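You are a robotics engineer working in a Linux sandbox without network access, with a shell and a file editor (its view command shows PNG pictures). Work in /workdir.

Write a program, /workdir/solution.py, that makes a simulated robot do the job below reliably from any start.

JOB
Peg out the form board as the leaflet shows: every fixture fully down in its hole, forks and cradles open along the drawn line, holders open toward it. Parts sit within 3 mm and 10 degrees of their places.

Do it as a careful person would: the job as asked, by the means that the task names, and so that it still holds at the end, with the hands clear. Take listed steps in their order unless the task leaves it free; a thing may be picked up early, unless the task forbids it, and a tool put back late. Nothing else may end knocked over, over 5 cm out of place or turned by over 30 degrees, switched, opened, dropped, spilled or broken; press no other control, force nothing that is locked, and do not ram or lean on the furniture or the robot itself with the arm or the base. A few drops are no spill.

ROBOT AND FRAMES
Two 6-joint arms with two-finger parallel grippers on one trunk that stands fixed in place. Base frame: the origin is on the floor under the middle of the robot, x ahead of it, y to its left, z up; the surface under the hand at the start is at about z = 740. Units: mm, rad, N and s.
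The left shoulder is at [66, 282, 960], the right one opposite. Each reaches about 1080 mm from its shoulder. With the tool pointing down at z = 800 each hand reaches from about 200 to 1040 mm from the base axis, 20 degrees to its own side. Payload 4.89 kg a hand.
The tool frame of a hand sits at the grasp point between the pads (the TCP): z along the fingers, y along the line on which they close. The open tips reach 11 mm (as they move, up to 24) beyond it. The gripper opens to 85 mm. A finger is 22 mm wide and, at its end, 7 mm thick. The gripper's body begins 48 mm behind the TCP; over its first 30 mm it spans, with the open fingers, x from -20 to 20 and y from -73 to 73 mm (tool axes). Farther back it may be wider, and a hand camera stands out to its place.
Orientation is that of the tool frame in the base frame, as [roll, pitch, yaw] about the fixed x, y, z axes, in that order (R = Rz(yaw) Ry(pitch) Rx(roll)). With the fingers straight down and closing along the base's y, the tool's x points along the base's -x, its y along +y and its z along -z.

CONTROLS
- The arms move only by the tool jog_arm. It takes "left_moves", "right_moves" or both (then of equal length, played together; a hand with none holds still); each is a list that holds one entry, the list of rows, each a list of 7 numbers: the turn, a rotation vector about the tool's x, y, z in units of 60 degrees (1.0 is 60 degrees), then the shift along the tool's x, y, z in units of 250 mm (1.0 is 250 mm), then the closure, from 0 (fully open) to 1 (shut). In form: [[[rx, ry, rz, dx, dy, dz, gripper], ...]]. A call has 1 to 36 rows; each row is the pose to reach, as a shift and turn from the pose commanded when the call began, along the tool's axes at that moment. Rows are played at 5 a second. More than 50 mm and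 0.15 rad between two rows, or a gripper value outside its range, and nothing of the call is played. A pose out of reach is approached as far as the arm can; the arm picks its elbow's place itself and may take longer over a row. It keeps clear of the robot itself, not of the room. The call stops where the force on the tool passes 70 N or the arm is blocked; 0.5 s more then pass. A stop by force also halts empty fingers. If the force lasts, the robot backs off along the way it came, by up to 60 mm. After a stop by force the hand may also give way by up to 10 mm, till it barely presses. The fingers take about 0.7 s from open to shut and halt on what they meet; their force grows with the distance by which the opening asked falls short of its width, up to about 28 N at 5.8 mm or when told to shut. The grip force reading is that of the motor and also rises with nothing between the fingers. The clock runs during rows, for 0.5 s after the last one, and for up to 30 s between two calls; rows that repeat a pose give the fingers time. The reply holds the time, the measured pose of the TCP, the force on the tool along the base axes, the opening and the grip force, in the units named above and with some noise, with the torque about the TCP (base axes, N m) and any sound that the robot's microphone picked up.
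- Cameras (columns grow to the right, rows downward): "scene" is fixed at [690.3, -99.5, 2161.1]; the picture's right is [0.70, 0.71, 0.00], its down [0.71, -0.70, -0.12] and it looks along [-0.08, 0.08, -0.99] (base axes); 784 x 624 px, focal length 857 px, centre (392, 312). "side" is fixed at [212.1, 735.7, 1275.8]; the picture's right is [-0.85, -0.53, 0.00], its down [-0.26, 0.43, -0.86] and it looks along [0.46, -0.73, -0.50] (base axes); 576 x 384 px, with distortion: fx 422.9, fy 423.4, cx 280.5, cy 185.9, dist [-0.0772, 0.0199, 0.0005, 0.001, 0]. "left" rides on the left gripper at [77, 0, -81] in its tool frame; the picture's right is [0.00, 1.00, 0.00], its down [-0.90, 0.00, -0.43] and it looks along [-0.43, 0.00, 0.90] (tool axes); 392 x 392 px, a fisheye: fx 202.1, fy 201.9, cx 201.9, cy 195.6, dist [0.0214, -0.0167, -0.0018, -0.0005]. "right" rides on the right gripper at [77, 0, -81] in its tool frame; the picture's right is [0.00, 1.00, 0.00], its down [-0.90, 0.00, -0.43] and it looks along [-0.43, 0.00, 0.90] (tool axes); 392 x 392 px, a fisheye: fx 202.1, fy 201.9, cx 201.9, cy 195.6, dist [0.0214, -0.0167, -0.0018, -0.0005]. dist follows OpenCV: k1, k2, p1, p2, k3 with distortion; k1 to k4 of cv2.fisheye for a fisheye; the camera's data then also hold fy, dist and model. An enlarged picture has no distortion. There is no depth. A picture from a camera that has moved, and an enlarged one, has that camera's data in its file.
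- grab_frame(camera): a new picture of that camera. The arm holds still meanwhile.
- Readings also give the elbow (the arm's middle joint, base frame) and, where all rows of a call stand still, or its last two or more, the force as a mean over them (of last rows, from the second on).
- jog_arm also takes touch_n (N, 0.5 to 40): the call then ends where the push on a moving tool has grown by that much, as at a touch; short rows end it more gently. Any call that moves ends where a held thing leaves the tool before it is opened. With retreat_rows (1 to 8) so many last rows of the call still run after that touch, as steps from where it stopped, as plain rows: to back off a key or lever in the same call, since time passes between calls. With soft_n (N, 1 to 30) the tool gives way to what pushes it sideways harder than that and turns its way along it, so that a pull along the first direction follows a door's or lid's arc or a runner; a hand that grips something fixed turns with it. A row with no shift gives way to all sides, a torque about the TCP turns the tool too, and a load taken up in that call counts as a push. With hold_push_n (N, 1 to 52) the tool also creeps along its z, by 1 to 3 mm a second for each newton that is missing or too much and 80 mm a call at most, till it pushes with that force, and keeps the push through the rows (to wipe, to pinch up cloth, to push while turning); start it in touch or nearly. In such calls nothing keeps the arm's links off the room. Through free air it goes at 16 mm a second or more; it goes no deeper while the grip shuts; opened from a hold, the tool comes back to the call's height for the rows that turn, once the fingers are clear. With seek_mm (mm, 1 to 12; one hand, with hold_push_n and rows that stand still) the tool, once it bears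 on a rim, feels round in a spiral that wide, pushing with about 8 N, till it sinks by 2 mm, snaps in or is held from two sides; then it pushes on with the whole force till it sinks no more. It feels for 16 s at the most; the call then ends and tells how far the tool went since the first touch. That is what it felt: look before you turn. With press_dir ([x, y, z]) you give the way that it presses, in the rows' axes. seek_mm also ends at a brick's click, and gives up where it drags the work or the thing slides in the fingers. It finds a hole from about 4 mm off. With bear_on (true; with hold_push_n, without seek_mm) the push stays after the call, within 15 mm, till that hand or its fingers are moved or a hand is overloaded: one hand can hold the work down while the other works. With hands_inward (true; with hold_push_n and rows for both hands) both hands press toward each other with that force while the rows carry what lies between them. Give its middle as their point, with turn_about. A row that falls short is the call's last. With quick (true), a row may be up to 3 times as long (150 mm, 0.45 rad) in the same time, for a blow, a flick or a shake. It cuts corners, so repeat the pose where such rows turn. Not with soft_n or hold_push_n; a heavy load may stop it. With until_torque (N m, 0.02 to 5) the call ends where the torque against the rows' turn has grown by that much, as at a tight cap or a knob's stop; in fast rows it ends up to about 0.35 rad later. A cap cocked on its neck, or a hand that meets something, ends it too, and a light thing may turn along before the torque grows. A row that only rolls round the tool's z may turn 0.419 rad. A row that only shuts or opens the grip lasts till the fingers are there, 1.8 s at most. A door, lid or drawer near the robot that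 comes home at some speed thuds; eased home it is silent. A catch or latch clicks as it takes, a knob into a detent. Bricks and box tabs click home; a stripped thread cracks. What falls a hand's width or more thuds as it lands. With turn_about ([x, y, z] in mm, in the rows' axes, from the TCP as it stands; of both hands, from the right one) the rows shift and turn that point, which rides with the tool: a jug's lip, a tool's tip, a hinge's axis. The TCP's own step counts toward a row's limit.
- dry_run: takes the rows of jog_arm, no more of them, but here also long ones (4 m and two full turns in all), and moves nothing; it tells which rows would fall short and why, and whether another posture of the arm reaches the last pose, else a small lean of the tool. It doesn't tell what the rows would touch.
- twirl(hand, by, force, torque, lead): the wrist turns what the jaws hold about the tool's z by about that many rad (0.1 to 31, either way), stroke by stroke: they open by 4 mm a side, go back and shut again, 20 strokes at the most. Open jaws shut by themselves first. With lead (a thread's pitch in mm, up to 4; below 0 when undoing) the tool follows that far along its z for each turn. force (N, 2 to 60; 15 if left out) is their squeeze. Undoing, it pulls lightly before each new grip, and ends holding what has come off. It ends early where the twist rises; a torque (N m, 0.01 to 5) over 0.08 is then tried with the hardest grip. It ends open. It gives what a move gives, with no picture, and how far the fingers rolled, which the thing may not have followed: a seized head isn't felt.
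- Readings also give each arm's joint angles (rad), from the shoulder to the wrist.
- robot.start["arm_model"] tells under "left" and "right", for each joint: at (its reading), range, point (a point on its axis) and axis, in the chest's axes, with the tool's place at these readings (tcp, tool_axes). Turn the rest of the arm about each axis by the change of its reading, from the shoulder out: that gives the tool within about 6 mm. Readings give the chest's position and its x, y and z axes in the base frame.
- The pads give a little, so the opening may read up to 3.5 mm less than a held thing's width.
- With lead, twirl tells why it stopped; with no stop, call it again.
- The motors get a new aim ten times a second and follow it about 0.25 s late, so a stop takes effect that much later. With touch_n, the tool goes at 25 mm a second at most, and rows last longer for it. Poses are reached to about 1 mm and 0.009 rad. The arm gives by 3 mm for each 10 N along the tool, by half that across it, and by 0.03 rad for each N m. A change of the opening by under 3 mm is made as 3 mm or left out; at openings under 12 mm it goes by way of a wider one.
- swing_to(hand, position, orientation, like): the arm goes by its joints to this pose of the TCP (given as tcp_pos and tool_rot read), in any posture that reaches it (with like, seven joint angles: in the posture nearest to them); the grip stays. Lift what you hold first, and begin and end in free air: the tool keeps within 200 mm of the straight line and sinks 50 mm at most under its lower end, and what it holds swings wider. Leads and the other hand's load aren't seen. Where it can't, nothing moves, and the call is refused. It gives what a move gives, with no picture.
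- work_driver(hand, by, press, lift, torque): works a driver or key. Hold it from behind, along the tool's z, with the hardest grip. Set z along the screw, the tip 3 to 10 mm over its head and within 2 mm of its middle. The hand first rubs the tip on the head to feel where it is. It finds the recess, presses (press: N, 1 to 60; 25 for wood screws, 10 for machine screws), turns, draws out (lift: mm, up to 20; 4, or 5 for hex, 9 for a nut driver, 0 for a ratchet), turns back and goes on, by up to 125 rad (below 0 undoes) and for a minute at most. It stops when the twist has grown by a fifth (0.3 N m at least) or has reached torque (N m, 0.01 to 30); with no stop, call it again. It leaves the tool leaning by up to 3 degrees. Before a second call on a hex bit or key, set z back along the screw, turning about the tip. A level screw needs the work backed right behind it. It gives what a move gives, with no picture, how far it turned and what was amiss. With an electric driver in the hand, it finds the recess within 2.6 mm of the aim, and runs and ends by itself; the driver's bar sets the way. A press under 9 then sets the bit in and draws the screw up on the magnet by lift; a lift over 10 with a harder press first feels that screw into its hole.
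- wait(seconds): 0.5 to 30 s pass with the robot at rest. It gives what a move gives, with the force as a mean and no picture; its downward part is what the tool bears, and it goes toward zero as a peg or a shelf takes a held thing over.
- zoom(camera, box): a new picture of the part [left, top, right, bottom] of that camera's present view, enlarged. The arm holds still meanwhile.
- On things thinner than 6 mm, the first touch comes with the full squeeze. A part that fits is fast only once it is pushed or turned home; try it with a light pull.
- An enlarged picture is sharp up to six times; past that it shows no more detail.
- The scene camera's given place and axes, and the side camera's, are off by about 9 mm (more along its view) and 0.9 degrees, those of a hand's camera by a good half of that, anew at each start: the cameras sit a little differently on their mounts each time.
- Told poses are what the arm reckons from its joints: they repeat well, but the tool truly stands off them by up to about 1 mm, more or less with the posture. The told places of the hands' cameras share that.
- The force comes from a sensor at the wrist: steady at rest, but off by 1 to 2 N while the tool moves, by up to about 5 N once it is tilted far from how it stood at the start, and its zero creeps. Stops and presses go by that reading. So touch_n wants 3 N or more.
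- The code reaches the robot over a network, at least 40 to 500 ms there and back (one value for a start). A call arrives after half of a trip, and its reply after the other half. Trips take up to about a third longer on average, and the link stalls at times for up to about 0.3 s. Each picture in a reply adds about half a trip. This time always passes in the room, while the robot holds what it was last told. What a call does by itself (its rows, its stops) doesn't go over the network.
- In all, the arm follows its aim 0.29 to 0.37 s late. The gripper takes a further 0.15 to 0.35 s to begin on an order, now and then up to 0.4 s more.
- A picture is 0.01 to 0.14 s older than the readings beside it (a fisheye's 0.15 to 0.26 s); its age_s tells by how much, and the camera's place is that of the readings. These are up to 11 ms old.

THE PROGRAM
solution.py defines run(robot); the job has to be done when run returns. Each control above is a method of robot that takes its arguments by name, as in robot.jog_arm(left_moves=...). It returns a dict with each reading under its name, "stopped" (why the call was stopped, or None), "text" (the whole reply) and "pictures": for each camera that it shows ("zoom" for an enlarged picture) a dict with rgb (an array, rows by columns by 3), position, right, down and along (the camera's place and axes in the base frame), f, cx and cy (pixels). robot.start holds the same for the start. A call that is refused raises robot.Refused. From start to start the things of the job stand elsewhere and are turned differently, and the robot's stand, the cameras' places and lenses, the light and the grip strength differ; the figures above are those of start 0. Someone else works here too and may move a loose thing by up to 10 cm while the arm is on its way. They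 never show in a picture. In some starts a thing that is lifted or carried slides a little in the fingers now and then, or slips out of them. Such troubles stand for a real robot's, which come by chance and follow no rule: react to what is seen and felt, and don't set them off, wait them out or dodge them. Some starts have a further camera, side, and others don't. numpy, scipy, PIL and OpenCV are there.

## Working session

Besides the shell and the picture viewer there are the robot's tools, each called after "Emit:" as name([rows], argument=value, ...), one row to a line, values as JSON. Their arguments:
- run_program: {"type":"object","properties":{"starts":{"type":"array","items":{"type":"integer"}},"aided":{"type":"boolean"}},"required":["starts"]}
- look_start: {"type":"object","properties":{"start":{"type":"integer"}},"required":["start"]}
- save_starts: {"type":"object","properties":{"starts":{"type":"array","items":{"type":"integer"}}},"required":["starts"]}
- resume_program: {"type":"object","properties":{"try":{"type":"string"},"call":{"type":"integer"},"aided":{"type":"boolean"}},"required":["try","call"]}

Start 0 reads:
time: 0.0
left_tcp_pos: [708.9, 315.0, 1021.6]
left_tool_rot: [-3.141, 0.0, 3.142]
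left_wrist_force: [0.0, 0.0, 0.0]
left_ft_torque: [0.0, 0.0, 0.0]
left_gripper_width: 85.3
left_grip_force: 0.0
left_joint angles: [-0.045, 0.391, 0.0, 1.41, 1.801, 1.571, -0.045]
left_elbow: [222.1, 420.1, 1353.2]
right_tcp_pos: [561.1, -238.9, 1000.4]
right_tool_rot: [3.142, 0.002, -3.141]
right_wrist_force: [0.0, 0.0, 0.0]
right_ft_torque: [0.0, 0.0, 0.0]
right_gripper_width: 85.3
right_grip_force: 0.1
right_joint angles: [0.093, 0.115, 0.0, 1.82, 1.937, 1.571, 0.093]
right_elbow: [108.0, -408.0, 1382.1]
chest position: [-0.1, 0.0, 960.0]
chest axes: [[1.0, 0.0, 0.0], [0.0, 1.0, 0.0], [0.0, 0.0, 1.0]]
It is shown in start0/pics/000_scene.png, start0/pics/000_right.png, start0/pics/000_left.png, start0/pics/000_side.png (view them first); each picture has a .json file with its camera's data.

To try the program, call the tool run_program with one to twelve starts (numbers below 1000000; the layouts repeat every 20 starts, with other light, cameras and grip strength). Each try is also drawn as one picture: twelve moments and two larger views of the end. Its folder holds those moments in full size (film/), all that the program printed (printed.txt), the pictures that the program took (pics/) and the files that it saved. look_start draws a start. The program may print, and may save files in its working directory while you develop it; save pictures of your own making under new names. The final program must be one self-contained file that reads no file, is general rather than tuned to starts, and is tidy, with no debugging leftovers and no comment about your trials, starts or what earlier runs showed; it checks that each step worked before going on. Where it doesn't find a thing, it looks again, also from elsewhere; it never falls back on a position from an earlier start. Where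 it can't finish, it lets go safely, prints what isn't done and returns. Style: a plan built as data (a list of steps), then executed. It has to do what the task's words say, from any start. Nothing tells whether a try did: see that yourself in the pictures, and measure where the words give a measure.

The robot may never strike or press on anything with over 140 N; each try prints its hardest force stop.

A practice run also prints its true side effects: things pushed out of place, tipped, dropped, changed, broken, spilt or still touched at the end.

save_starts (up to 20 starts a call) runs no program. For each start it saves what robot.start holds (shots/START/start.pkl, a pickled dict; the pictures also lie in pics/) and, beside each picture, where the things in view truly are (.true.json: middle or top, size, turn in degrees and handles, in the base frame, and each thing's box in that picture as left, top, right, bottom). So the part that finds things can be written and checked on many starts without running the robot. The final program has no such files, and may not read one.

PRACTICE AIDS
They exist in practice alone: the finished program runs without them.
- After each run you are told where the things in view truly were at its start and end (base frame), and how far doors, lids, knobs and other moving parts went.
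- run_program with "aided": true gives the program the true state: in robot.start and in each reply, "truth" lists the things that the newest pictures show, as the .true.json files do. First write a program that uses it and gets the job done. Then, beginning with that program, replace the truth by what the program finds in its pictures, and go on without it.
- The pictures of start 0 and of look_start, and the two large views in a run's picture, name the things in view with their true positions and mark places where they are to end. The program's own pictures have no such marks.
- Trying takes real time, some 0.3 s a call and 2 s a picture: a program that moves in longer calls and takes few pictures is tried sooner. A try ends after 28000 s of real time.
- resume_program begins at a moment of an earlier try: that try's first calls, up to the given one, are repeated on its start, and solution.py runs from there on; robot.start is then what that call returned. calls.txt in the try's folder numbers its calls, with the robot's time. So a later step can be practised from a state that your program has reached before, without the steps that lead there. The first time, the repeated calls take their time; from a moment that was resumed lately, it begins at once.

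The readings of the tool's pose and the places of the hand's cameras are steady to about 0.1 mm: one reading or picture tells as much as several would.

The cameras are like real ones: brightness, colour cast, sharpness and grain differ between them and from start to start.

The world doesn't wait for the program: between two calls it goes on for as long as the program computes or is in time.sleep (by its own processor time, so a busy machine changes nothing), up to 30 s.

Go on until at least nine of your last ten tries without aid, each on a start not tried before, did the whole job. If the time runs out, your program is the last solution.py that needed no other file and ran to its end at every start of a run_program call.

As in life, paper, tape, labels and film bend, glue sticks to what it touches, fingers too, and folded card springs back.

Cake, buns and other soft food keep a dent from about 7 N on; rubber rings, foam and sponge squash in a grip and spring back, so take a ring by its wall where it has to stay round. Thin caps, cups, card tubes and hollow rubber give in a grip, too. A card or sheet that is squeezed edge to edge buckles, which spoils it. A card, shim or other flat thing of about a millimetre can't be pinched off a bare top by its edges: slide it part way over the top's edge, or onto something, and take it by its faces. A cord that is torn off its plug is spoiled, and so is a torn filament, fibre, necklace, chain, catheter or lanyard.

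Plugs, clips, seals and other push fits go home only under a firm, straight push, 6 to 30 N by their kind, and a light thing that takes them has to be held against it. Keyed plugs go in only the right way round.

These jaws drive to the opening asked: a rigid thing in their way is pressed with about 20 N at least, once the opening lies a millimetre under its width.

```bash
cd /workdir; ls -laR . | head -50; for f in start0/pics/*.json; do echo $f; cat $f; echo; done; nproc; free -g; python3 -c "import cv2,scipy,numpy,sys;print(cv2.__version__,scipy.__version__,numpy.__version__,sys.version)"
```

```text
.:
total 16
drwxr-xr-x  4 agent agent 4096 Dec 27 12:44 .
drwxr-xr-x 22 root  root  4096 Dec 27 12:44 ..
drwxr-xr-x  2 agent agent 4096 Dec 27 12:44 pics
drwxr-xr-x  3 agent agent 4096 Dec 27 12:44 start0

./pics:
total 8
drwxr-xr-x 2 agent agent 4096 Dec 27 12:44 .
drwxr-xr-x 4 agent agent 4096 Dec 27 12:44 ..

./start0:
total 12
drwxr-xr-x 3 agent agent 4096 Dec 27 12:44 .
drwxr-xr-x 4 agent agent 4096 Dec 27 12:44 ..
drwxr-xr-x 2 agent agent 4096 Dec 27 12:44 pics

./start0/pics:
total 1464
drwxr-xr-x 2 agent agent   4096 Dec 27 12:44 .
drwxr-xr-x 3 agent agent   4096 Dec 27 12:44 ..
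-rw-r--r-- 1 agent agent    273 Jan  1  1970 000_left.json
-rw-r--r-- 1 agent agent 227481 Jan  1  1970 000_left.png
-rw-r--r-- 1 agent agent    273 Jan  1  1970 000_right.json
-rw-r--r-- 1 agent agent 238686 Jan  1  1970 000_right.png
-rw-r--r-- 1 agent agent    195 Jan  1  1970 000_scene.json
-rw-r--r-- 1 agent agent 669754 Jan  1  1970 000_scene.png
-rw-r--r-- 1 agent agent    273 Jan  1  1970 000_side.json
-rw-r--r-- 1 agent agent 329845 Jan  1  1970 000_side.png
start0/pics/000_left.json
{"position": [631.5, 315.7, 1102.6], "right": [-0.0008, 1.0, -0.0007], "down": [0.9022, 0.0011, 0.4312], "along": [0.4312, -0.0003, -0.9022], "f": 202.1, "cx": 201.9, "cy": 195.6, "fy": 201.9, "dist": [0.0214, -0.0167, -0.0018, -0.0005], "model": "fisheye", "age_s": 0.187}
start0/pics/000_right.json
{"position": [484.9, -239.7, 1081.4], "right": [-0.0009, 1.0, -0.0006], "down": [0.9017, 0.001, 0.4323], "along": [0.4323, -0.0003, -0.9017], "f": 202.1, "cx": 201.9, "cy": 195.6, "fy": 201.9, "dist": [0.0214, -0.0167, -0.0018, -0.0005], "model": "fisheye", "age_s": 0.252}
start0/pics/000_scene.json
{"position": [690.3, -99.5, 2161.1], "right": [0.7044, 0.7098, 0.0], "down": [0.7051, -0.6997, -0.1151], "along": [-0.0817, 0.0811, -0.9933], "f": 857.2, "cx": 392.0, "cy": 312.0, "age_s": 0.105}
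start0/pics/000_side.json
{"position": [212.1, 735.7, 1275.8], "right": [-0.8497, -0.5273, 0.0], "down": [-0.2649, 0.4268, -0.8647], "along": [0.456, -0.7347, -0.5024], "f": 422.9, "cx": 280.5, "cy": 185.9, "fy": 423.4, "dist": [-0.0772, 0.0199, 0.0005, 0.001, 0], "model": "radial", "age_s": 0.051}
2
               total        used        free      shared  buff/cache   available
Mem:               3           0           3           0           0           3
Swap:              0           0           0
4.12.0 1.16.1 2.3.5 3.13.15 (main, Aug  5 2026, 12:25:43) [GCC 15.3.0]
```

View /workdir/start0/pics/000_scene.png

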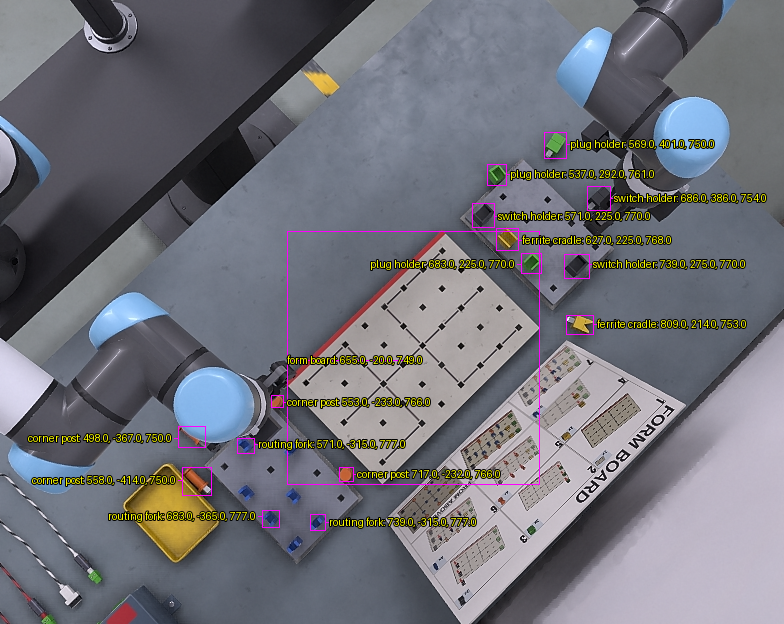

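View /workdir/start0/pics/000_right.png

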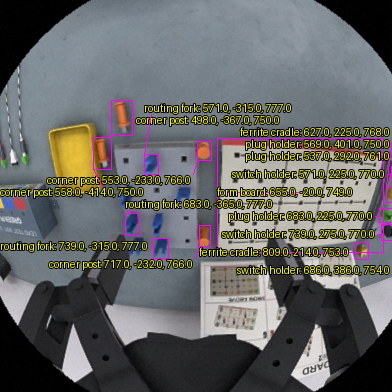

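View /workdir/start0/pics/000_left.png

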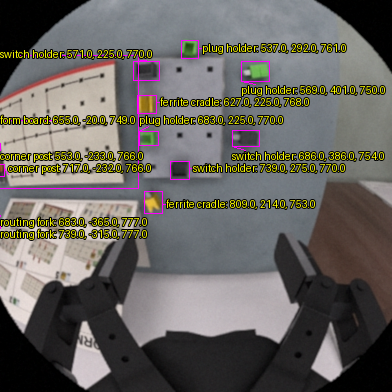

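View /workdir/start0/pics/000_side.png

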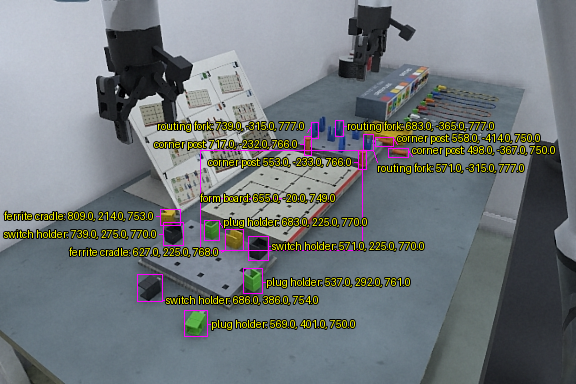

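Emit:
save_starts(starts=[0,1,2,3,4,5,6,7,8,9,10,11,12,13,14,15,16,17,18,19])

```text
shots/0: start.pkl, pics/000_scene.true.json, pics/000_right.true.json, pics/000_left.true.json, pics/000_side.true.json
shots/1: start.pkl, pics/000_scene.true.json, pics/000_right.true.json, pics/000_left.true.json, pics/000_side.true.json
shots/2: start.pkl, pics/000_scene.true.json, pics/000_right.true.json, pics/000_left.true.json, pics/000_side.true.json
shots/3: start.pkl, pics/000_scene.true.json, pics/000_right.true.json, pics/000_left.true.json, pics/000_side.true.json
shots/4: start.pkl, pics/000_scene.true.json, pics/000_right.true.json, pics/000_left.true.json, pics/000_side.true.json
shots/5: start.pkl, pics/000_scene.true.json, pics/000_right.true.json, pics/000_left.true.json, pics/000_side.true.json
shots/6: start.pkl, pics/000_scene.true.json, pics/000_right.true.json, pics/000_left.true.json, pics/000_side.true.json
shots/7: start.pkl, pics/000_scene.true.json, pics/000_right.true.json, pics/000_left.true.json, pics/000_side.true.json
shots/8: start.pkl, pics/000_scene.true.json, pics/000_right.true.json, pics/000_left.true.json, pics/000_side.true.json
shots/9: start.pkl, pics/000_scene.true.json, pics/000_right.true.json, pics/000_left.true.json, pics/000_side.true.json
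shots/10: start.pkl, pics/000_scene.true.json, pics/000_right.true.json, pics/000_left.true.json, pics/000_side.true.json
shots/11: start.pkl, pics/000_scene.true.json, pics/000_right.true.json, pics/000_left.true.json, pics/000_side.true.json
shots/12: start.pkl, pics/000_scene.true.json, pics/000_right.true.json, pics/000_left.true.json, pics/000_side.true.json
shots/13: start.pkl, pics/000_scene.true.json, pics/000_right.true.json, pics/000_left.true.json, pics/000_side.true.json
shots/14: start.pkl, pics/000_scene.true.json, pics/000_right.true.json, pics/000_left.true.json, pics/000_side.true.json
shots/15: start.pkl, pics/000_scene.true.json, pics/000_right.true.json, pics/000_left.true.json, pics/000_side.true.json
shots/16: start.pkl, pics/000_scene.true.json, pics/000_right.true.json, pics/000_left.true.json, pics/000_side.true.json
shots/17: start.pkl, pics/000_scene.true.json, pics/000_right.true.json, pics/000_left.true.json, pics/000_side.true.json
shots/18: start.pkl, pics/000_scene.true.json, pics/000_right.true.json, pics/000_left.true.json, pics/000_side.true.json
shots/19: start.pkl, pics/000_scene.true.json, pics/000_right.true.json, pics/000_left.true.json, pics/000_side.true.json
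```

```bash
cd /workdir; cat > solution.py <<'E'
import numpy as np
def run(robot):
    print(robot.start.keys())
    print(robot.start.get('text'))
    print(robot.start['arm_model'])
    for box in ([380,330,700,624],[500,330,690,500],[430,400,620,570],[380,470,540,624],[280,220,550,490],[450,120,630,340],[170,380,370,570]):
        r=robot.zoom(camera='scene',box=box)
        print(r['text']); print({k:(v.shape if k=='rgb' else v) for k,v in r['pictures']['zoom'].items()})
    r=robot.zoom(camera='side',box=[130,45,300,215])
E
```

```text
(no output)
```

Emit:
run_program(starts=[0], aided=true)

```text
start 0: the program ran to its end; ended at 1 s after 8 calls; force stops 0; side effects: none; picture: runs/002_start0/film.png
truly, at the start (base frame, mm): form board middle [655.0, -20.0, 749.0], turned -90.0 degrees; plug holder middle [537.0, 292.0, 761.0], turned -8.0 degrees; plug holder middle [569.0, 401.0, 750.0], turned -167.0 degrees; plug holder middle [683.0, 225.0, 770.0], turned -90.0 degrees; switch holder middle [571.0, 225.0, 770.0], turned -180.0 degrees; switch holder middle [686.0, 386.0, 754.0], turned -1.0 degrees; switch holder middle [739.0, 275.0, 770.0], turned 180.0 degrees; ferrite cradle middle [809.0, 214.0, 753.0], turned 23.0 degrees; ferrite cradle middle [627.0, 225.0, 768.0], turned 0.0 degrees; corner post middle [553.0, -233.0, 766.0], turned 155.0 degrees; corner post middle [498.0, -367.0, 750.0], turned -87.0 degrees; corner post middle [558.0, -414.0, 750.0], turned -87.0 degrees; corner post middle [717.0, -232.0, 766.0], turned -119.0 degrees; routing fork middle [683.0, -365.0, 777.0], turned -90.0 degrees; routing fork middle [739.0, -315.0, 777.0], turned 0.0 degrees; routing fork middle [571.0, -315.0,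 777.0], turned -90.0 degrees
truly, at the end (base frame, mm): form board middle [655.0, -20.0, 749.0], turned -90.0 degrees; plug holder middle [537.0, 292.0, 761.0], turned -8.0 degrees; plug holder middle [569.0, 401.0, 750.0], turned -167.0 degrees; plug holder middle [683.0, 225.0, 770.0], turned -90.0 degrees; switch holder middle [571.0, 225.0, 770.0], turned -180.0 degrees; switch holder middle [686.0, 386.0, 754.0], turned -1.0 degrees; switch holder middle [739.0, 275.0, 770.0], turned 180.0 degrees; ferrite cradle middle [809.0, 214.0, 753.0], turned 23.0 degrees; ferrite cradle middle [627.0, 225.0, 768.0], turned 0.0 degrees; corner post middle [553.0, -233.0, 766.0], turned 155.0 degrees; corner post middle [498.0, -367.0, 750.0], turned -87.0 degrees; corner post middle [558.0, -414.0, 750.0], turned -87.0 degrees; corner post middle [717.0, -232.0, 766.0], turned -119.0 degrees; routing fork middle [683.0, -365.0, 777.0], turned -90.0 degrees; routing fork middle [739.0, -315.0, 777.0], turned 0.0 degrees; routing fork middle [571.0, -315.0, 777.0], turned -90.0 degrees
61.0, -248.1, 282.2], [560.8, -238.9, 182.4]], 'axis': [[0.0, 0.0, 1.0], [-0.0927, 0.9957, 0.0], [0.0, 0.0, 0.0], [-0.0927, 0.9957, 0.0], [0.0927, -0.9957, 0.0], [-0.9957, -0.0927, -0.0015], [0.0016, -0.0003, -1.0]], 'slides': [False, False, False, False, False, False, False], 'tcp': [561.0, -238.9, 40.3], 'tool_axes': [[-1.0, 0.0001, -0.0016], [0.0001, 1.0, -0.0003], [0.0016, -0.0003, -1.0]]}}
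2.12 times; it has an f, cx and cy of its own
{'position': array([ 690.3,  -99.5, 2161.1]), 'right': array([0.7044, 0.7098, 0.    ]), 'down': array([ 0.7051, -0.6997, -0.1151]), 'along': array([-0.0817,  0.0811, -0.9933]), 'f': 1819.4, 'cx': 77.9, 'cy': -38.2, 'age_s': 0.082, 'rgb': (624, 784, 3)}
3.67 times; it has an f, cx and cy of its own
{'position': array([ 690.3,  -99.5, 2161.1]), 'right': array([0.7044, 0.7098, 0.    ]), 'down': array([ 0.7051, -0.6997, -0.1151]), 'along': array([-0.0817,  0.0811, -0.9933]), 'f': 3146.5, 'cx': -353.1, 'cy': -66.1, 'age_s': 0.072, 'rgb': (624, 784, 3)}
3.67 times; it has an f, cx and cy of its own
{'position': array([ 690.3,  -99.5, 2161.1]), 'right': array([0.7044, 0.7098, 0.    ]), 'down': array([ 0.7051, -0.6997, -0.1151]), 'along': array([-0.0817,  0.0811, -0.9933]), 'f': 3146.5, 'cx': -96.2, 'cy': -323.0, 'age_s': 0.043, 'rgb': (624, 784, 3)}
4.05 times; it has an f, cx and cy of its own
{'position': array([ 690.3,  -99.5, 2161.1]), 'right': array([0.7044, 0.7098, 0.    ]), 'down': array([ 0.7051, -0.6997, -0.1151]), 'along': array([-0.0817,  0.0811, -0.9933]), 'f': 3473.4, 'cx': 116.5, 'cy': -640.2, 'age_s': 0.07, 'rgb': (624, 784, 3)}
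2.31 times; it has an f, cx and cy of its own
{'position': array([ 690.3,  -99.5, 2161.1]), 'right': array([0.7044, 0.7098, 0.    ]), 'down': array([ 0.7051, -0.6997, -0.1151]), 'along': array([-0.0817,  0.0811, -0.9933]), 'f': 1981.1, 'cx': 338.8, 'cy': 212.6, 'age_s': 0.051, 'rgb': (624, 784, 3)}
2.84 times; it has an f, cx and cy of its own
{'position': array([ 690.3,  -99.5, 2161.1]), 'right': array([0.7044, 0.7098, 0.    ]), 'down': array([ 0.7051, -0.6997, -0.1151]), 'along': array([-0.0817,  0.0811, -0.9933]), 'f': 2431.4, 'cx': -27.8, 'cy': 544.6, 'age_s': 0.088, 'rgb': (624, 784, 3)}
3.28 times; it has an f, cx and cy of its own
{'position': array([ 690.3,  -99.5, 2161.1]), 'right': array([0.7044, 0.7098, 0.    ]), 'down': array([ 0.7051, -0.6997, -0.1151]), 'along': array([-0.0817,  0.0811, -0.9933]), 'f': 2815.3, 'cx': 792.7, 'cy': -223.3, 'age_s': 0.069, 'rgb': (624, 784, 3)}
```

```bash
cd /workdir; ls -R runs shots/0 | head -80; cat runs/002_start0/printed.txt | head -40; cat shots/0/pics/000_scene.true.json
```

```text
runs:
002_start0

runs/002_start0:
calls.txt
film
film.png
pics
printed.txt
solution.py

runs/002_start0/film:
00_0s.png
01_0s.png
02_0s.png
03_0s.png
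04_0s.png
05_0s.png
06_1s.png
07_1s.png
08_1s.png
09_1s.png
10_1s.png
11_1s.png

runs/002_start0/pics:
000_left.json
000_left.png
000_right.json
000_right.png
000_scene.json
000_scene.png
000_side.json
000_side.png
001_zoom.json
001_zoom.png
002_zoom.json
002_zoom.png
003_zoom.json
003_zoom.png
004_zoom.json
004_zoom.png
005_zoom.json
005_zoom.png
006_zoom.json
006_zoom.png
007_zoom.json
007_zoom.png
008_zoom.json
008_zoom.png

shots/0:
pics
start.pkl

shots/0/pics:
000_left.json
000_left.png
000_left.true.json
000_right.json
000_right.png
000_right.true.json
000_scene.json
000_scene.png
000_scene.true.json
000_side.json
000_side.png
000_side.true.json
dict_keys(['stopped', 'text', 'time', 'left_tcp_pos', 'left_tool_rot', 'left_wrist_force', 'left_ft_torque', 'left_gripper_width', 'left_grip_force', 'left_joint angles', 'left_elbow', 'right_tcp_pos', 'right_tool_rot', 'right_wrist_force', 'right_ft_torque', 'right_gripper_width', 'right_grip_force', 'right_joint angles', 'right_elbow', 'chest position', 'chest axes', 'truth', 'pictures', 'arm_model'])
time: 0.0
left_tcp_pos: [708.9, 315.0, 1021.6]
left_tool_rot: [-3.141, 0.0, 3.142]
left_wrist_force: [0.0, 0.0, 0.0]
left_ft_torque: [0.0, 0.0, 0.0]
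left_gripper_width: 85.3
left_grip_force: 0.0
left_joint angles: [-0.045, 0.391, 0.0, 1.41, 1.801, 1.571, -0.045]
left_elbow: [222.1, 420.1, 1353.2]
right_tcp_pos: [561.1, -238.9, 1000.4]
right_tool_rot: [3.142, 0.002, -3.141]
right_wrist_force: [0.0, 0.0, 0.0]
right_ft_torque: [0.0, 0.0, 0.0]
right_gripper_width: 85.3
right_grip_force: 0.1
right_joint angles: [0.093, 0.115, 0.0, 1.82, 1.937, 1.571, 0.093]
right_elbow: [108.0, -408.0, 1382.1]
chest position: [-0.1, 0.0, 960.0]
chest axes: [[1.0, 0.0, 0.0], [0.0, 1.0, 0.0], [0.0, 0.0, 1.0]]
{'left': {'at': [-0.04485, 0.39026, 0.0, 1.4111, 1.80135, 1.57045, -0.04503], 'range': [[-2.96706, 2.96706], [-1.65806, 1.95477], [0.0, 0.0], [0.03491, 2.86234], [-1.15192, 4.76475], [-2.96706, 2.96706], [-3.05433, 3.05433]], 'point': [[60.0, 420.0, 0.0], [66.2, 282.1, 0.0], [66.2, 282.1, 0.0], [221.8, 420.3, 393.0], [603.1, 437.4, 303.5], [608.8, 310.5, 303.5], [708.7, 315.0, 203.5]], 'axis': [[0.0, 0.0, -1.0], [-0.0449, 0.999, 0.0], [0.0, 0.0, 0.0], [-0.0449, 0.999, 0.0], [0.0449, -0.999, 0.0], [0.999, 0.0449, 0.0001], [-0.0001, 0.0004, 1.0]], 'slides': [False, False, False, False, False, False, False], 'tcp': [708.7, 314.9, 61.5], 'tool_axes': [[-1.0, 0.0001, -0.0001], [0.0001, 1.0, -0.0004], [0.0001, -0.0004, -1.0]]}, 'right': {'at': [0.09285, 0.11572, 0.0, 1.82003, 1.93732, 1.57132, 0.09303], 'range': [[-2.96706, 2.96706], [-1.65806, 1.95477], [0.0, 0.0], [0.03491, 2.86234], [-1.15192, 4.76475], [-2.96706, 2.96706], [-3.05433, 3.05433]], 'point': [[60.0, -420.0, 0.0], [47.2, -282.6, 0.0], [47.2, -282.6, 0.0], [108.2, -408.5, 422.2], [472.8, -374.6, 282.2], [461.0, -248.1, 282.2], [560.8, -238.9, 182.4]], 'axis': [[0.0, 0.0, 1.0], [-0.0927, 0.9957, 0.0], [0.0, 0.0, 0.0], [-0.0927, 0.9957, 0.0], [0.0927, -0.9957, 0.0], [-0.9957, -0.0927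, -0.0015], [0.0016, -0.0003, -1.0]], 'slides': [False, False, False, False, False, False, False], 'tcp': [561.0, -238.9, 40.3], 'tool_axes': [[-1.0, 0.0001, -0.0016], [0.0001, 1.0, -0.0003], [0.0016, -0.0003, -1.0]]}}
2.12 times; it has an f, cx and cy of its own
{'position': array([ 690.3,  -99.5, 2161.1]), 'right': array([0.7044, 0.7098, 0.    ]), 'down': array([ 0.7051, -0.6997, -0.1151]), 'along': array([-0.0817,  0.0811, -0.9933]), 'f': 1819.4, 'cx': 77.9, 'cy': -38.2, 'age_s': 0.082, 'rgb': (624, 784, 3)}
3.67 times; it has an f, cx and cy of its own
{'position': array([ 690.3,  -99.5, 2161.1]), 'right': array([0.7044, 0.7098, 0.    ]), 'down': array([ 0.7051, -0.6997, -0.1151]), 'along': array([-0.0817,  0.0811, -0.9933]), 'f': 3146.5, 'cx': -353.1, 'cy': -66.1, 'age_s': 0.072, 'rgb': (624, 784, 3)}
3.67 times; it has an f, cx and cy of its own
{'position': array([ 690.3,  -99.5, 2161.1]), 'right': array([0.7044, 0.7098, 0.    ]), 'down': array([ 0.7051, -0.6997, -0.1151]), 'along': array([-0.0817,  0.0811, -0.9933]), 'f': 3146.5, 'cx': -96.2, 'cy': -323.0, 'age_s': 0.043, 'rgb': (624, 784, 3)}
4.05 times; it has an f, cx and cy of its own
{'position': array([ 690.3,  -99.5, 2161.1]), 'right': array([0.7044, 0.7098, 0.    ]), 'down': array([ 0.7051, -0.6997, -0.1151]), 'along': array([-0.0817,  0.0811, -0.9933]), 'f': 3473.4, 'cx': 116.5, 'cy': -640.2, 'age_s': 0.07, 'rgb': (624, 784, 3)}
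2.31 times; it has an f, cx and cy of its own
{'position': array([ 690.3,  -99.5, 2161.1]), 'right': array([0.7044, 0.7098, 0.    ]), 'down': array([ 0.7051, -0.6997, -0.1151]), 'along': array([-0.0817,  0.0811, -0.9933]), 'f': 1981.1, 'cx': 338.8, 'cy': 212.6, 'age_s': 0.051, 'rgb': (624, 784, 3)}
2.84 times; it has an f, cx and cy of its own
{'position': array([ 690.3,  -99.5, 2161.1]), 'right': array([0.7044, 0.7098, 0.    ]), 'down': array([ 0.7051, -0.6997, -0.1151]), 'along': array([-0.0817,  0.0811, -0.9933]), 'f': 2431.4, 'cx': -27.8, 'cy': 544.6, 'age_s': 0.088, 'rgb': (624, 784, 3)}
3.28 times; it has an f, cx and cy of its own
{'position': array([ 690.3,  -99.5, 2161.1]), 'right': array([0.7044, 0.7098, 0.    ]), 'down': array([ 0.7051, -0.6997, -0.1151]), 'along': array([-0.0817,  0.0811, -0.9933]), 'f': 2815.3, 'cx': 792.7, 'cy': -223.3, 'age_s': 0.069, 'rgb': (624, 784, 3)}
{"time_s": 0.0, "things": [{"name": "form board", "centre": [655.0, -20.0, 749.0], "size": [364.0, 230.0, 18.0], "yaw": -90.0, "tilt": 0, "foot_top_z": [740.0, 758.0], "box": [287, 231, 539, 484]}, {"name": "plug holder", "centre": [537.0, 292.0, 761.0], "size": [22.0, 20.0, 42.0], "yaw": -8.0, "tilt": 0, "foot_top_z": [740.0, 782.0], "box": [487, 164, 506, 185]}, {"name": "plug holder", "centre": [569.0, 401.0, 750.0], "size": [22.0, 20.0, 42.0], "yaw": -167.0, "tilt": 90, "foot_top_z": [740.0, 760.0], "box": [544, 132, 566, 158]}, {"name": "plug holder", "centre": [683.0, 225.0, 770.0], "size": [22.0, 20.0, 42.0], "yaw": -90.0, "tilt": 0, "foot_top_z": [749.0, 791.0], "box": [521, 253, 541, 273]}, {"name": "switch holder", "centre": [571.0, 225.0, 770.0], "size": [22.0, 28.0, 42.0], "yaw": -180.0, "tilt": 0, "foot_top_z": [749.0, 791.0], "box": [472, 203, 494, 227]}, {"name": "switch holder",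 "centre": [686.0, 386.0, 754.0], "size": [22.0, 28.0, 42.0], "yaw": -1.0, "tilt": 90, "foot_top_z": [740.0, 768.0], "box": [587, 186, 610, 210]}, {"name": "switch holder", "centre": [739.0, 275.0, 770.0], "size": [22.0, 28.0, 42.0], "yaw": 180.0, "tilt": 0, "foot_top_z": [749.0, 791.0], "box": [564, 254, 589, 278]}, {"name": "ferrite cradle", "centre": [809.0, 214.0, 753.0], "size": [26.0, 21.0, 39.0], "yaw": 23.0, "tilt": 90, "foot_top_z": [740.0, 766.0], "box": [566, 315, 593, 334]}, {"name": "ferrite cradle", "centre": [627.0, 225.0, 768.0], "size": [26.0, 21.0, 39.0], "yaw": 0.0, "tilt": 0, "foot_top_z": [749.0, 788.0], "box": [496, 228, 518, 250]}, {"name": "corner post", "centre": [553.0, -233.0, 766.0], "size": [20.0, 20.0, 53.0], "yaw": 155.0, "tilt": 0, "foot_top_z": [740.0, 793.0], "box": [271, 395, 283, 407]}, {"name": "corner post", "centre": [498.0, -367.0, 750.0], "size": [20.0, 20.0, 53.0], "yaw": -87.0, "tilt": 91, "foot_top_z": [738.0, 761.0], "box": [178, 426, 205, 447]}, {"name": "corner post", "centre": [558.0, -414.0, 750.0], "size": [20.0, 20.0, 53.0], "yaw": -87.0, "tilt": 91, "foot_top_z": [736.0, 763.0], "box": [182, 467, 211, 495]}, {"name": "corner post", "centre": [717.0, -232.0, 766.0], "size": [20.0, 20.0, 53.0], "yaw": -119.0, "tilt": 0, "foot_top_z": [740.0, 793.0], "box": [339, 467, 353, 481]}, {"name": "routing fork", "centre": [683.0, -365.0, 777.0], "size": [12.0, 20.0, 56.0], "yaw": -90.0, "tilt": 0, "foot_top_z": [749.0, 805.0], "box": [262, 510, 279, 527]}, {"name": "routing fork", "centre": [739.0, -315.0, 777.0], "size": [12.0, 20.0, 56.0], "yaw": 0.0, "tilt": 0, "foot_top_z": [749.0, 805.0], "box": [310, 514, 325, 530]}, {"name": "routing fork", "centre": [571.0, -315.0, 777.0], "size": [12.0, 20.0, 56.0], "yaw": -90.0, "tilt":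 0, "foot_top_z": [749.0, 805.0], "box": [237, 438, 254, 453]}]}
```

View /workdir/runs/002_start0/pics/001_zoom.png

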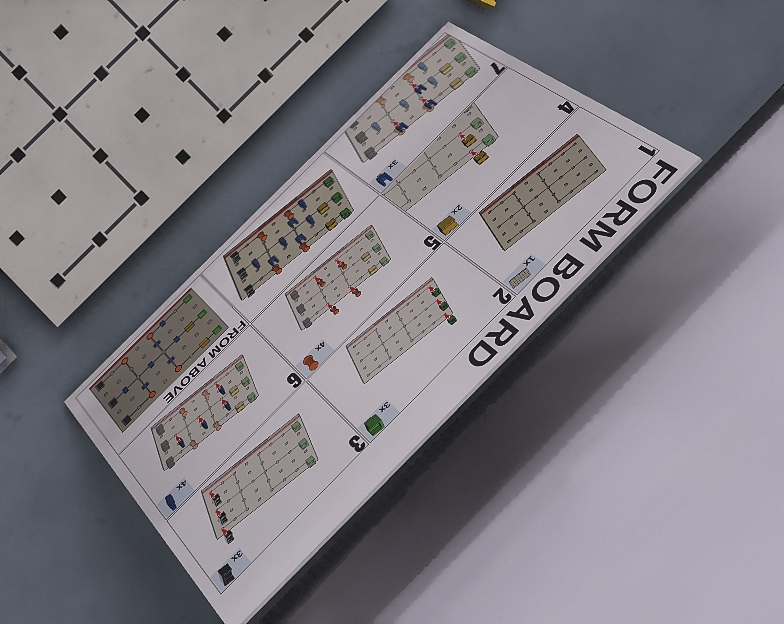

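View /workdir/runs/002_start0/pics/005_zoom.png

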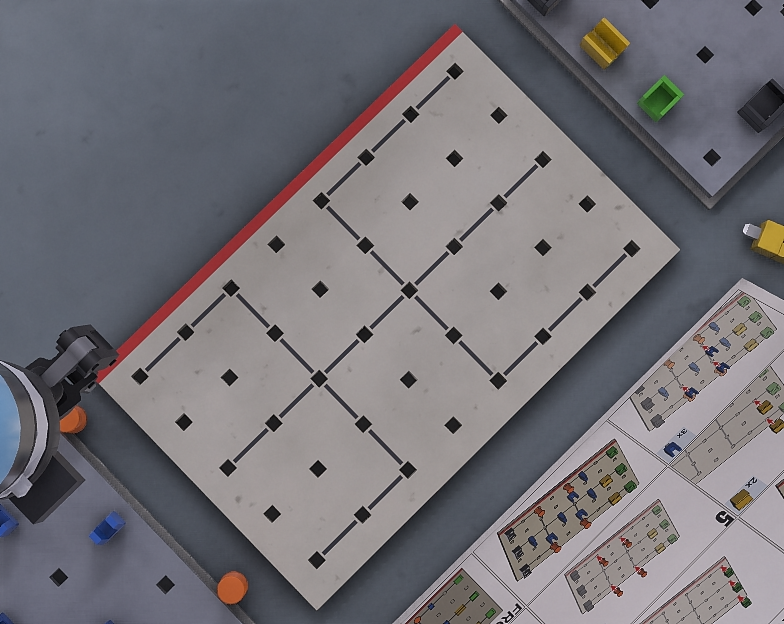

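View /workdir/runs/002_start0/pics/006_zoom.png

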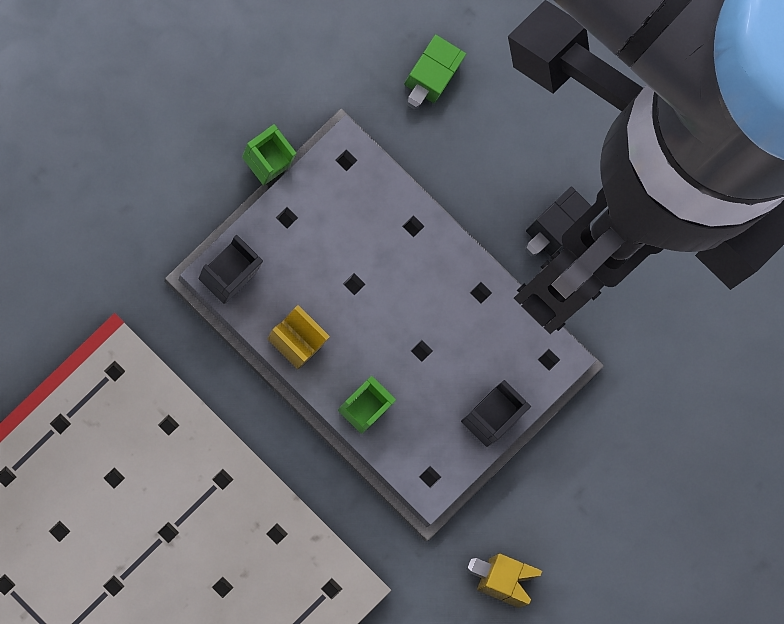

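View /workdir/runs/002_start0/pics/007_zoom.png

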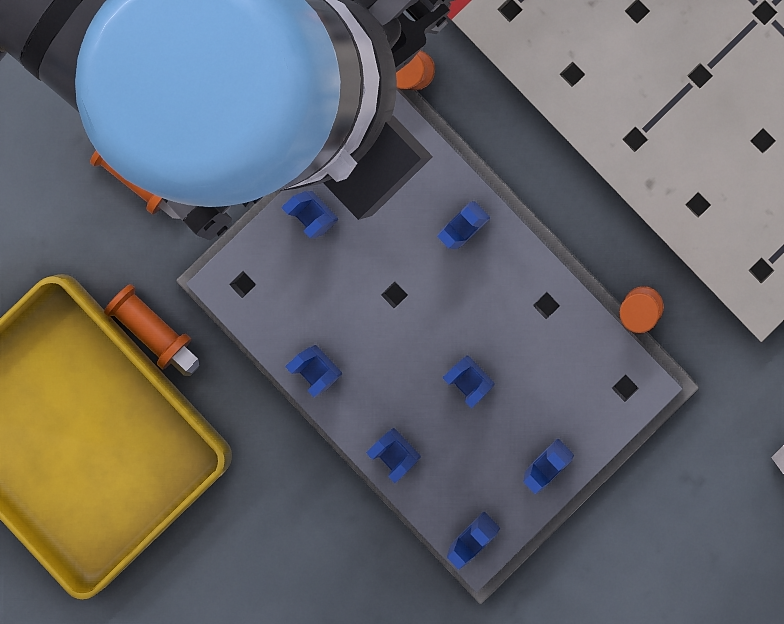

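```bash
cd /workdir; cat > /tmp/m.py <<'E'
import cv2,numpy as np,json,pickle
for g in range(5):
    ims=[cv2.imread(f'shots/{i}/pics/000_scene.png') for i in range(4*g,4*g+4)]
    cv2.imwrite(f'/tmp/mont{g}.png',np.vstack([np.hstack(ims[:2]),np.hstack(ims[2:])]))
for i in range(20):
    s=pickle.load(open(f'shots/{i}/start.pkl','rb'))
    print(i,list(s['pictures']),s['left_tcp_pos'],s['right_tcp_pos'],s['chest position'],s['pictures']['scene']['position'],s['pictures']['scene']['f'])
    T={}
    for c in s['pictures']:
        for t in json.load(open(f'shots/{i}/pics/000_{c}.true.json'))['things']:
            T[(t['name'],tuple(t['centre']))]=t
    for k in sorted(T):
        t=T[k]
        if t['name']=='form board' or i<3: print('   ',t['name'],t['centre'],t['size'],t['yaw'],t['tilt'],t['foot_top_z'])
    from collections import Counter
    print('   ',Counter(k[0] for k in T), 'lying',Counter(k[0] for k in T if T[k]['tilt']>20))
E
python3 /tmp/m.py
```

```text
0 ['scene', 'right', 'left', 'side'] [708.9, 315.0, 1021.6] [561.1, -238.9, 1000.4] [-0.1, 0.0, 960.0] [ 690.3  -99.5 2161.1] 857.2
    corner post [498.0, -367.0, 750.0] [20.0, 20.0, 53.0] -87.0 91 [738.0, 761.0]
    corner post [553.0, -233.0, 766.0] [20.0, 20.0, 53.0] 155.0 0 [740.0, 793.0]
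    corner post [558.0, -414.0, 750.0] [20.0, 20.0, 53.0] -87.0 91 [736.0, 763.0]
    corner post [717.0, -232.0, 766.0] [20.0, 20.0, 53.0] -119.0 0 [740.0, 793.0]
    ferrite cradle [627.0, 225.0, 768.0] [26.0, 21.0, 39.0] 0.0 0 [749.0, 788.0]
    ferrite cradle [809.0, 214.0, 753.0] [26.0, 21.0, 39.0] 23.0 90 [740.0, 766.0]
    form board [655.0, -20.0, 749.0] [364.0, 230.0, 18.0] -90.0 0 [740.0, 758.0]
    plug holder [537.0, 292.0, 761.0] [22.0, 20.0, 42.0] -8.0 0 [740.0, 782.0]
    plug holder [569.0, 401.0, 750.0] [22.0, 20.0, 42.0] -167.0 90 [740.0, 760.0]
    plug holder [683.0, 225.0, 770.0] [22.0, 20.0, 42.0] -90.0 0 [749.0, 791.0]
    routing fork [571.0, -315.0, 777.0] [12.0, 20.0, 56.0] -90.0 0 [749.0, 805.0]
    routing fork [683.0, -365.0, 777.0] [12.0, 20.0, 56.0] -90.0 0 [749.0, 805.0]
    routing fork [739.0, -315.0, 777.0] [12.0, 20.0, 56.0] 0.0 0 [749.0, 805.0]
    switch holder [571.0, 225.0, 770.0] [22.0, 28.0, 42.0] -180.0 0 [749.0, 791.0]
    switch holder [686.0, 386.0, 754.0] [22.0, 28.0, 42.0] -1.0 90 [740.0, 768.0]
    switch holder [739.0, 275.0, 770.0] [22.0, 28.0, 42.0] 180.0 0 [749.0, 791.0]
    Counter({'corner post': 4, 'plug holder': 3, 'switch holder': 3, 'routing fork': 3, 'ferrite cradle': 2, 'form board': 1}) lying Counter({'corner post': 2, 'plug holder': 1, 'switch holder': 1, 'ferrite cradle': 1})
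1 ['scene', 'right', 'left', 'side'] [605.7, 258.0, 1025.2] [609.8, -286.1, 1079.0] [-0.2, -0.0, 959.9] [ 729.9  -39.4 1795.9] 755.9
    corner post [610.0, -231.0, 766.0] [20.0, 20.0, 53.0] -91.0 0 [740.0, 793.0]
    corner post [612.0, -397.0, 766.0] [20.0, 20.0, 53.0] -77.0 0 [740.0, 793.0]
    corner post [672.0, -233.0, 766.0] [20.0, 20.0, 53.0] 130.0 0 [740.0, 793.0]
    corner post [760.0, -216.0, 757.0] [20.0, 20.0, 53.0] 165.0 57 [732.0, 783.0]
    ferrite cradle [571.0, 275.0, 768.0] [26.0, 21.0, 39.0] -90.0 0 [749.0, 788.0]
    ferrite cradle [627.0, 225.0, 768.0] [26.0, 21.0, 39.0] 0.0 0 [749.0, 788.0]
    form board [655.0, -20.0, 749.0] [364.0, 230.0, 18.0] -90.0 0 [740.0, 758.0]
    plug holder [491.0, 324.0, 750.0] [22.0, 20.0, 42.0] 102.0 90 [740.0, 760.0]
    plug holder [769.0, 185.0, 751.0] [22.0, 20.0, 42.0] 144.0 90 [740.0, 762.0]
    plug holder [810.0, 294.0, 750.0] [22.0, 20.0, 42.0] -130.0 90 [740.0, 760.0]
    routing fork [571.0, -315.0, 777.0] [12.0, 20.0, 56.0] -90.0 0 [749.0, 805.0]
    routing fork [683.0, -365.0, 777.0] [12.0, 20.0, 56.0] -90.0 0 [749.0, 805.0]
    routing fork [739.0, -315.0, 777.0] [12.0, 20.0, 56.0] 0.0 0 [749.0, 805.0]
    switch holder [589.0, 184.0, 751.0] [22.0, 28.0, 42.0] 168.0 90 [740.0, 762.0]
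    switch holder [656.0, 393.0, 751.0] [22.0, 28.0, 42.0] 75.0 90 [740.0, 762.0]
    switch holder [739.0, 275.0, 770.0] [22.0, 28.0, 42.0] 180.0 0 [749.0, 791.0]
    Counter({'corner post': 4, 'plug holder': 3, 'switch holder': 3, 'routing fork': 3, 'ferrite cradle': 2, 'form board': 1}) lying Counter({'plug holder': 3, 'switch holder': 2, 'corner post': 1})
2 ['scene', 'right', 'left', 'side'] [533.8, 170.8, 1038.3] [608.6, -255.5, 999.9] [0.1, -0.1, 959.9] [ 606.7  287.5 1803.4] 544.4
    corner post [498.0, -360.0, 750.0] [20.0, 20.0, 53.0] -89.0 91 [738.0, 761.0]
    corner post [575.0, -397.0, 766.0] [20.0, 20.0, 53.0] -61.0 0 [740.0, 793.0]
    corner post [627.0, -315.0, 776.0] [20.0, 20.0, 53.0] -90.0 0 [749.0, 802.0]
    corner post [774.0, -233.0, 766.0] [20.0, 20.0, 53.0] 8.0 0 [740.0, 793.0]
    ferrite cradle [573.0, 275.0, 768.0] [26.0, 21.0, 39.0] -90.0 0 [749.0, 788.0]
    ferrite cradle [729.0, 184.0, 754.0] [26.0, 21.0, 39.0] 175.0 52 [733.0, 776.0]
    form board [655.0, -20.0, 749.0] [364.0, 230.0, 18.0] -90.0 0 [740.0, 758.0]
    plug holder [536.0, 207.0, 761.0] [22.0, 20.0, 42.0] -128.0 0 [740.0, 782.0]
    plug holder [685.0, 226.0, 770.0] [22.0, 20.0, 42.0] -90.0 0 [749.0, 791.0]
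    plug holder [688.0, 413.0, 751.0] [22.0, 20.0, 42.0] 95.0 90 [740.0, 762.0]
    routing fork [571.0, -315.0, 777.0] [12.0, 20.0, 56.0] -90.0 0 [749.0, 805.0]
    routing fork [683.0, -365.0, 777.0] [12.0, 20.0, 56.0] -90.0 0 [749.0, 805.0]
    routing fork [739.0, -315.0, 777.0] [12.0, 20.0, 56.0] 0.0 0 [749.0, 805.0]
    switch holder [579.0, 183.0, 757.0] [22.0, 28.0, 42.0] -3.0 45 [732.0, 782.0]
    switch holder [741.0, 276.0, 770.0] [22.0, 28.0, 42.0] -180.0 0 [749.0, 791.0]
    switch holder [778.0, 401.0, 751.0] [22.0, 28.0, 42.0] -111.0 90 [740.0, 762.0]
    Counter({'corner post': 4, 'plug holder': 3, 'switch holder': 3, 'routing fork': 3, 'ferrite cradle': 2, 'form board': 1}) lying Counter({'switch holder': 2, 'plug holder': 1, 'ferrite cradle': 1, 'corner post': 1})
3 ['scene', 'right', 'left', 'side'] [543.0, 138.2, 1061.1] [488.2, -275.6, 1082.4] [0.1, -0.0, 959.9] [ 801.    57.2 2117. ] 857.2
    form board [605.0, -70.0, 749.0] [364.0, 230.0, 18.0] -90.0 0 [740.0, 758.0]
    Counter({'corner post': 4, 'plug holder': 3, 'switch holder': 3, 'routing fork': 3, 'ferrite cradle': 2, 'form board': 1}) lying Counter({'switch holder': 1, 'corner post': 1})
4 ['scene', 'right', 'left', 'side'] [560.3, 286.3, 1082.0] [612.7, -166.6, 1046.8] [0.0, -0.2, 960.0] [ 218.5   -6.7 1746.7] 736.0
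    form board [655.0, 30.0, 749.0] [364.0, 230.0, 18.0] -90.0 0 [740.0, 758.0]
    Counter({'corner post': 4, 'plug holder': 3, 'switch holder': 3, 'routing fork': 3, 'ferrite cradle': 2, 'form board': 1}) lying Counter({'plug holder': 2, 'switch holder': 1, 'ferrite cradle': 1})
5 ['scene', 'right', 'left', 'side'] [580.7, 394.9, 998.8] [542.9, -141.0, 1051.8] [-0.1, 0.0, 959.8] [ 829.4  125.6 1812.2] 777.7
    form board [755.0, 80.0, 749.0] [364.0, 230.0, 18.0] -90.0 0 [740.0, 758.0]
    Counter({'corner post': 4, 'plug holder': 3, 'switch holder': 3, 'routing fork': 3, 'ferrite cradle': 2, 'form board': 1}) lying Counter({'switch holder': 2, 'ferrite cradle': 2, 'plug holder': 1})
6 ['scene', 'right', 'left', 'side'] [561.6, 296.7, 1068.9] [677.6, -220.3, 986.8] [0.0, -0.0, 960.0] [ 748.2  411.2 1748.2] 648.9
    form board [755.0, 30.0, 749.0] [364.0, 230.0, 18.0] -90.0 0 [740.0, 758.0]
    Counter({'corner post': 4, 'plug holder': 3, 'switch holder': 3, 'routing fork': 3, 'ferrite cradle': 2, 'form board': 1}) lying Counter({'switch holder': 3, 'ferrite cradle': 2, 'plug holder': 1})
7 ['scene', 'right', 'left', 'side'] [658.8, 314.1, 1021.5] [686.1, -214.0, 1027.0] [-0.0, -0.1, 960.0] [ 330.1  -36.4 1771.6] 825.7
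    form board [705.0, 30.0, 749.0] [364.0, 230.0, 18.0] -90.0 0 [740.0, 758.0]
    Counter({'corner post': 4, 'plug holder': 3, 'switch holder': 3, 'routing fork': 3, 'ferrite cradle': 2, 'form board': 1}) lying Counter({'switch holder': 2, 'corner post': 2, 'plug holder': 1})
8 ['scene', 'right', 'left', 'side'] [563.7, 218.4, 1011.1] [509.6, -233.4, 1087.9] [0.1, -0.0, 959.9] [ 944.1  189.  1730.6] 665.8
    form board [705.0, 30.0, 749.0] [364.0, 230.0, 18.0] -90.0 0 [740.0, 758.0]
    Counter({'corner post': 4, 'plug holder': 3, 'switch holder': 3, 'routing fork': 3, 'ferrite cradle': 2, 'form board': 1}) lying Counter({'switch holder': 2, 'ferrite cradle': 1})
9 ['scene', 'right', 'left', 'side'] [623.7, 310.3, 1027.3] [605.8, -161.1, 1056.8] [-0.0, 0.1, 960.1] [ 689.   320.9 1780.2] 547.5
    form board [605.0, 80.0, 749.0] [364.0, 230.0, 18.0] -90.0 0 [740.0, 758.0]
    Counter({'corner post': 4, 'plug holder': 3, 'switch holder': 3, 'routing fork': 3, 'ferrite cradle': 2, 'form board': 1}) lying Counter({'corner post': 2, 'plug holder': 1, 'switch holder': 1, 'ferrite cradle': 1})
10 ['scene', 'right', 'left', 'side'] [539.7, 149.3, 1076.3] [636.8, -318.5, 1086.8] [-0.1, 0.1, 960.1] [ 589.5  -18.2 1840.8] 772.9
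    form board [755.0, -20.0, 749.0] [364.0, 230.0, 18.0] -90.0 0 [740.0, 758.0]
    Counter({'corner post': 4, 'plug holder': 3, 'switch holder': 3, 'routing fork': 3, 'ferrite cradle': 2, 'form board': 1}) lying Counter({'plug holder': 2, 'switch holder': 1, 'ferrite cradle': 1, 'corner post': 1})
11 ['scene', 'right', 'left', 'side'] [537.9, 156.3, 1016.9] [627.3, -314.3, 990.3] [0.1, 0.0, 959.9] [ 755.3  291.1 1739.7] 627.0
    form board [655.0, -70.0, 749.0] [364.0, 230.0, 18.0] -90.0 0 [740.0, 758.0]
    Counter({'corner post': 4, 'plug holder': 3, 'switch holder': 3, 'routing fork': 3, 'ferrite cradle': 2, 'form board': 1}) lying Counter({'plug holder': 2, 'switch holder': 1, 'ferrite cradle': 1})
12 ['scene', 'right', 'left', 'side'] [621.7, 259.9, 1047.0] [635.0, -286.0, 981.5] [-0.1, 0.0, 960.0] [ 388.   162.9 1795. ] 635.0
    form board [655.0, -20.0, 749.0] [364.0, 230.0, 18.0] -90.0 0 [740.0, 758.0]
    Counter({'corner post': 4, 'plug holder': 3, 'switch holder': 3, 'routing fork': 3, 'ferrite cradle': 2, 'form board': 1}) lying Counter({'switch holder': 2, 'plug holder': 1})
13 ['scene', 'right', 'left', 'side'] [532.9, 174.1, 1086.4] [615.2, -253.3, 1064.8] [0.0, -0.0, 959.9] [ 243.4 -150.8 1768.3] 805.6
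    form board [605.0, -20.0, 749.0] [364.0, 230.0, 18.0] -90.0 0 [740.0, 758.0]
    Counter({'corner post': 4, 'plug holder': 3, 'switch holder': 3, 'routing fork': 3, 'ferrite cradle': 2, 'form board': 1}) lying Counter({'switch holder': 2, 'plug holder': 1, 'ferrite cradle': 1})
14 ['scene', 'right', 'left', 'side'] [567.9, 230.9, 981.3] [653.7, -261.5, 1040.7] [0.1, -0.0, 959.9] [ 301.7  -80.5 1783.7] 737.0
    form board [605.0, -70.0, 749.0] [364.0, 230.0, 18.0] -90.0 0 [740.0, 758.0]
    Counter({'corner post': 4, 'plug holder': 3, 'switch holder': 3, 'routing fork': 3, 'ferrite cradle': 2, 'form board': 1}) lying Counter({'plug holder': 2, 'ferrite cradle': 2, 'switch holder': 1, 'corner post': 1})
15 ['scene', 'right', 'left', 'side'] [598.1, 238.6, 1065.7] [644.6, -362.2, 1090.6] [-0.0, -0.0, 959.9] [ 707.9   32.1 1787.2] 673.5
    form board [655.0, -70.0, 749.0] [364.0, 230.0, 18.0] -90.0 0 [740.0, 758.0]
    Counter({'corner post': 4, 'plug holder': 3, 'switch holder': 3, 'routing fork': 3, 'ferrite cradle': 2, 'form board': 1}) lying Counter({'switch holder': 3, 'plug holder': 2, 'corner post': 1})
16 ['scene', 'right', 'left', 'side'] [601.4, 273.9, 1057.4] [658.8, -212.0, 1017.2] [-0.0, 0.1, 960.0] [ 798.1  209.4 1810.8] 542.1
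    form board [705.0, 30.0, 749.0] [364.0, 230.0, 18.0] -90.0 0 [740.0, 758.0]
    Counter({'corner post': 4, 'plug holder': 3, 'switch holder': 3, 'routing fork': 3, 'ferrite cradle': 2, 'form board': 1}) lying Counter({'plug holder': 1, 'switch holder': 1, 'ferrite cradle': 1, 'corner post': 1})
17 ['scene', 'right', 'left', 'side'] [521.6, 204.8, 1086.2] [594.9, -235.8, 1033.2] [-0.0, 0.1, 960.1] [ 686.   134.  1800.8] 736.2
    form board [605.0, -20.0, 749.0] [364.0, 230.0, 18.0] -90.0 0 [740.0, 758.0]
    Counter({'corner post': 4, 'plug holder': 3, 'switch holder': 3, 'routing fork': 3, 'ferrite cradle': 2, 'form board': 1}) lying Counter({'switch holder': 2, 'ferrite cradle': 1})
18 ['scene', 'right', 'left', 'side'] [549.4, 239.5, 1034.6] [676.1, -283.6, 993.8] [0.0, -0.0, 959.9] [ 276.7   11.2 1764.3] 819.2
    form board [655.0, -20.0, 749.0] [364.0, 230.0, 18.0] -90.0 0 [740.0, 758.0]
    Counter({'corner post': 4, 'plug holder': 3, 'switch holder': 3, 'routing fork': 3, 'ferrite cradle': 2, 'form board': 1}) lying Counter({'switch holder': 1, 'corner post': 1})
19 ['scene', 'right', 'left', 'side'] [527.8, 188.6, 1083.0] [543.0, -337.1, 1021.2] [-0.0, -0.0, 960.1] [ 220.9  -27.  1770.2] 779.7
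    form board [605.0, -70.0, 749.0] [364.0, 230.0, 18.0] -90.0 0 [740.0, 758.0]
    Counter({'corner post': 4, 'plug holder': 3, 'switch holder': 3, 'routing fork': 3, 'ferrite cradle': 2, 'form board': 1}) lying Counter({'switch holder': 3, 'corner post': 2, 'plug holder': 1, 'ferrite cradle': 1})
```

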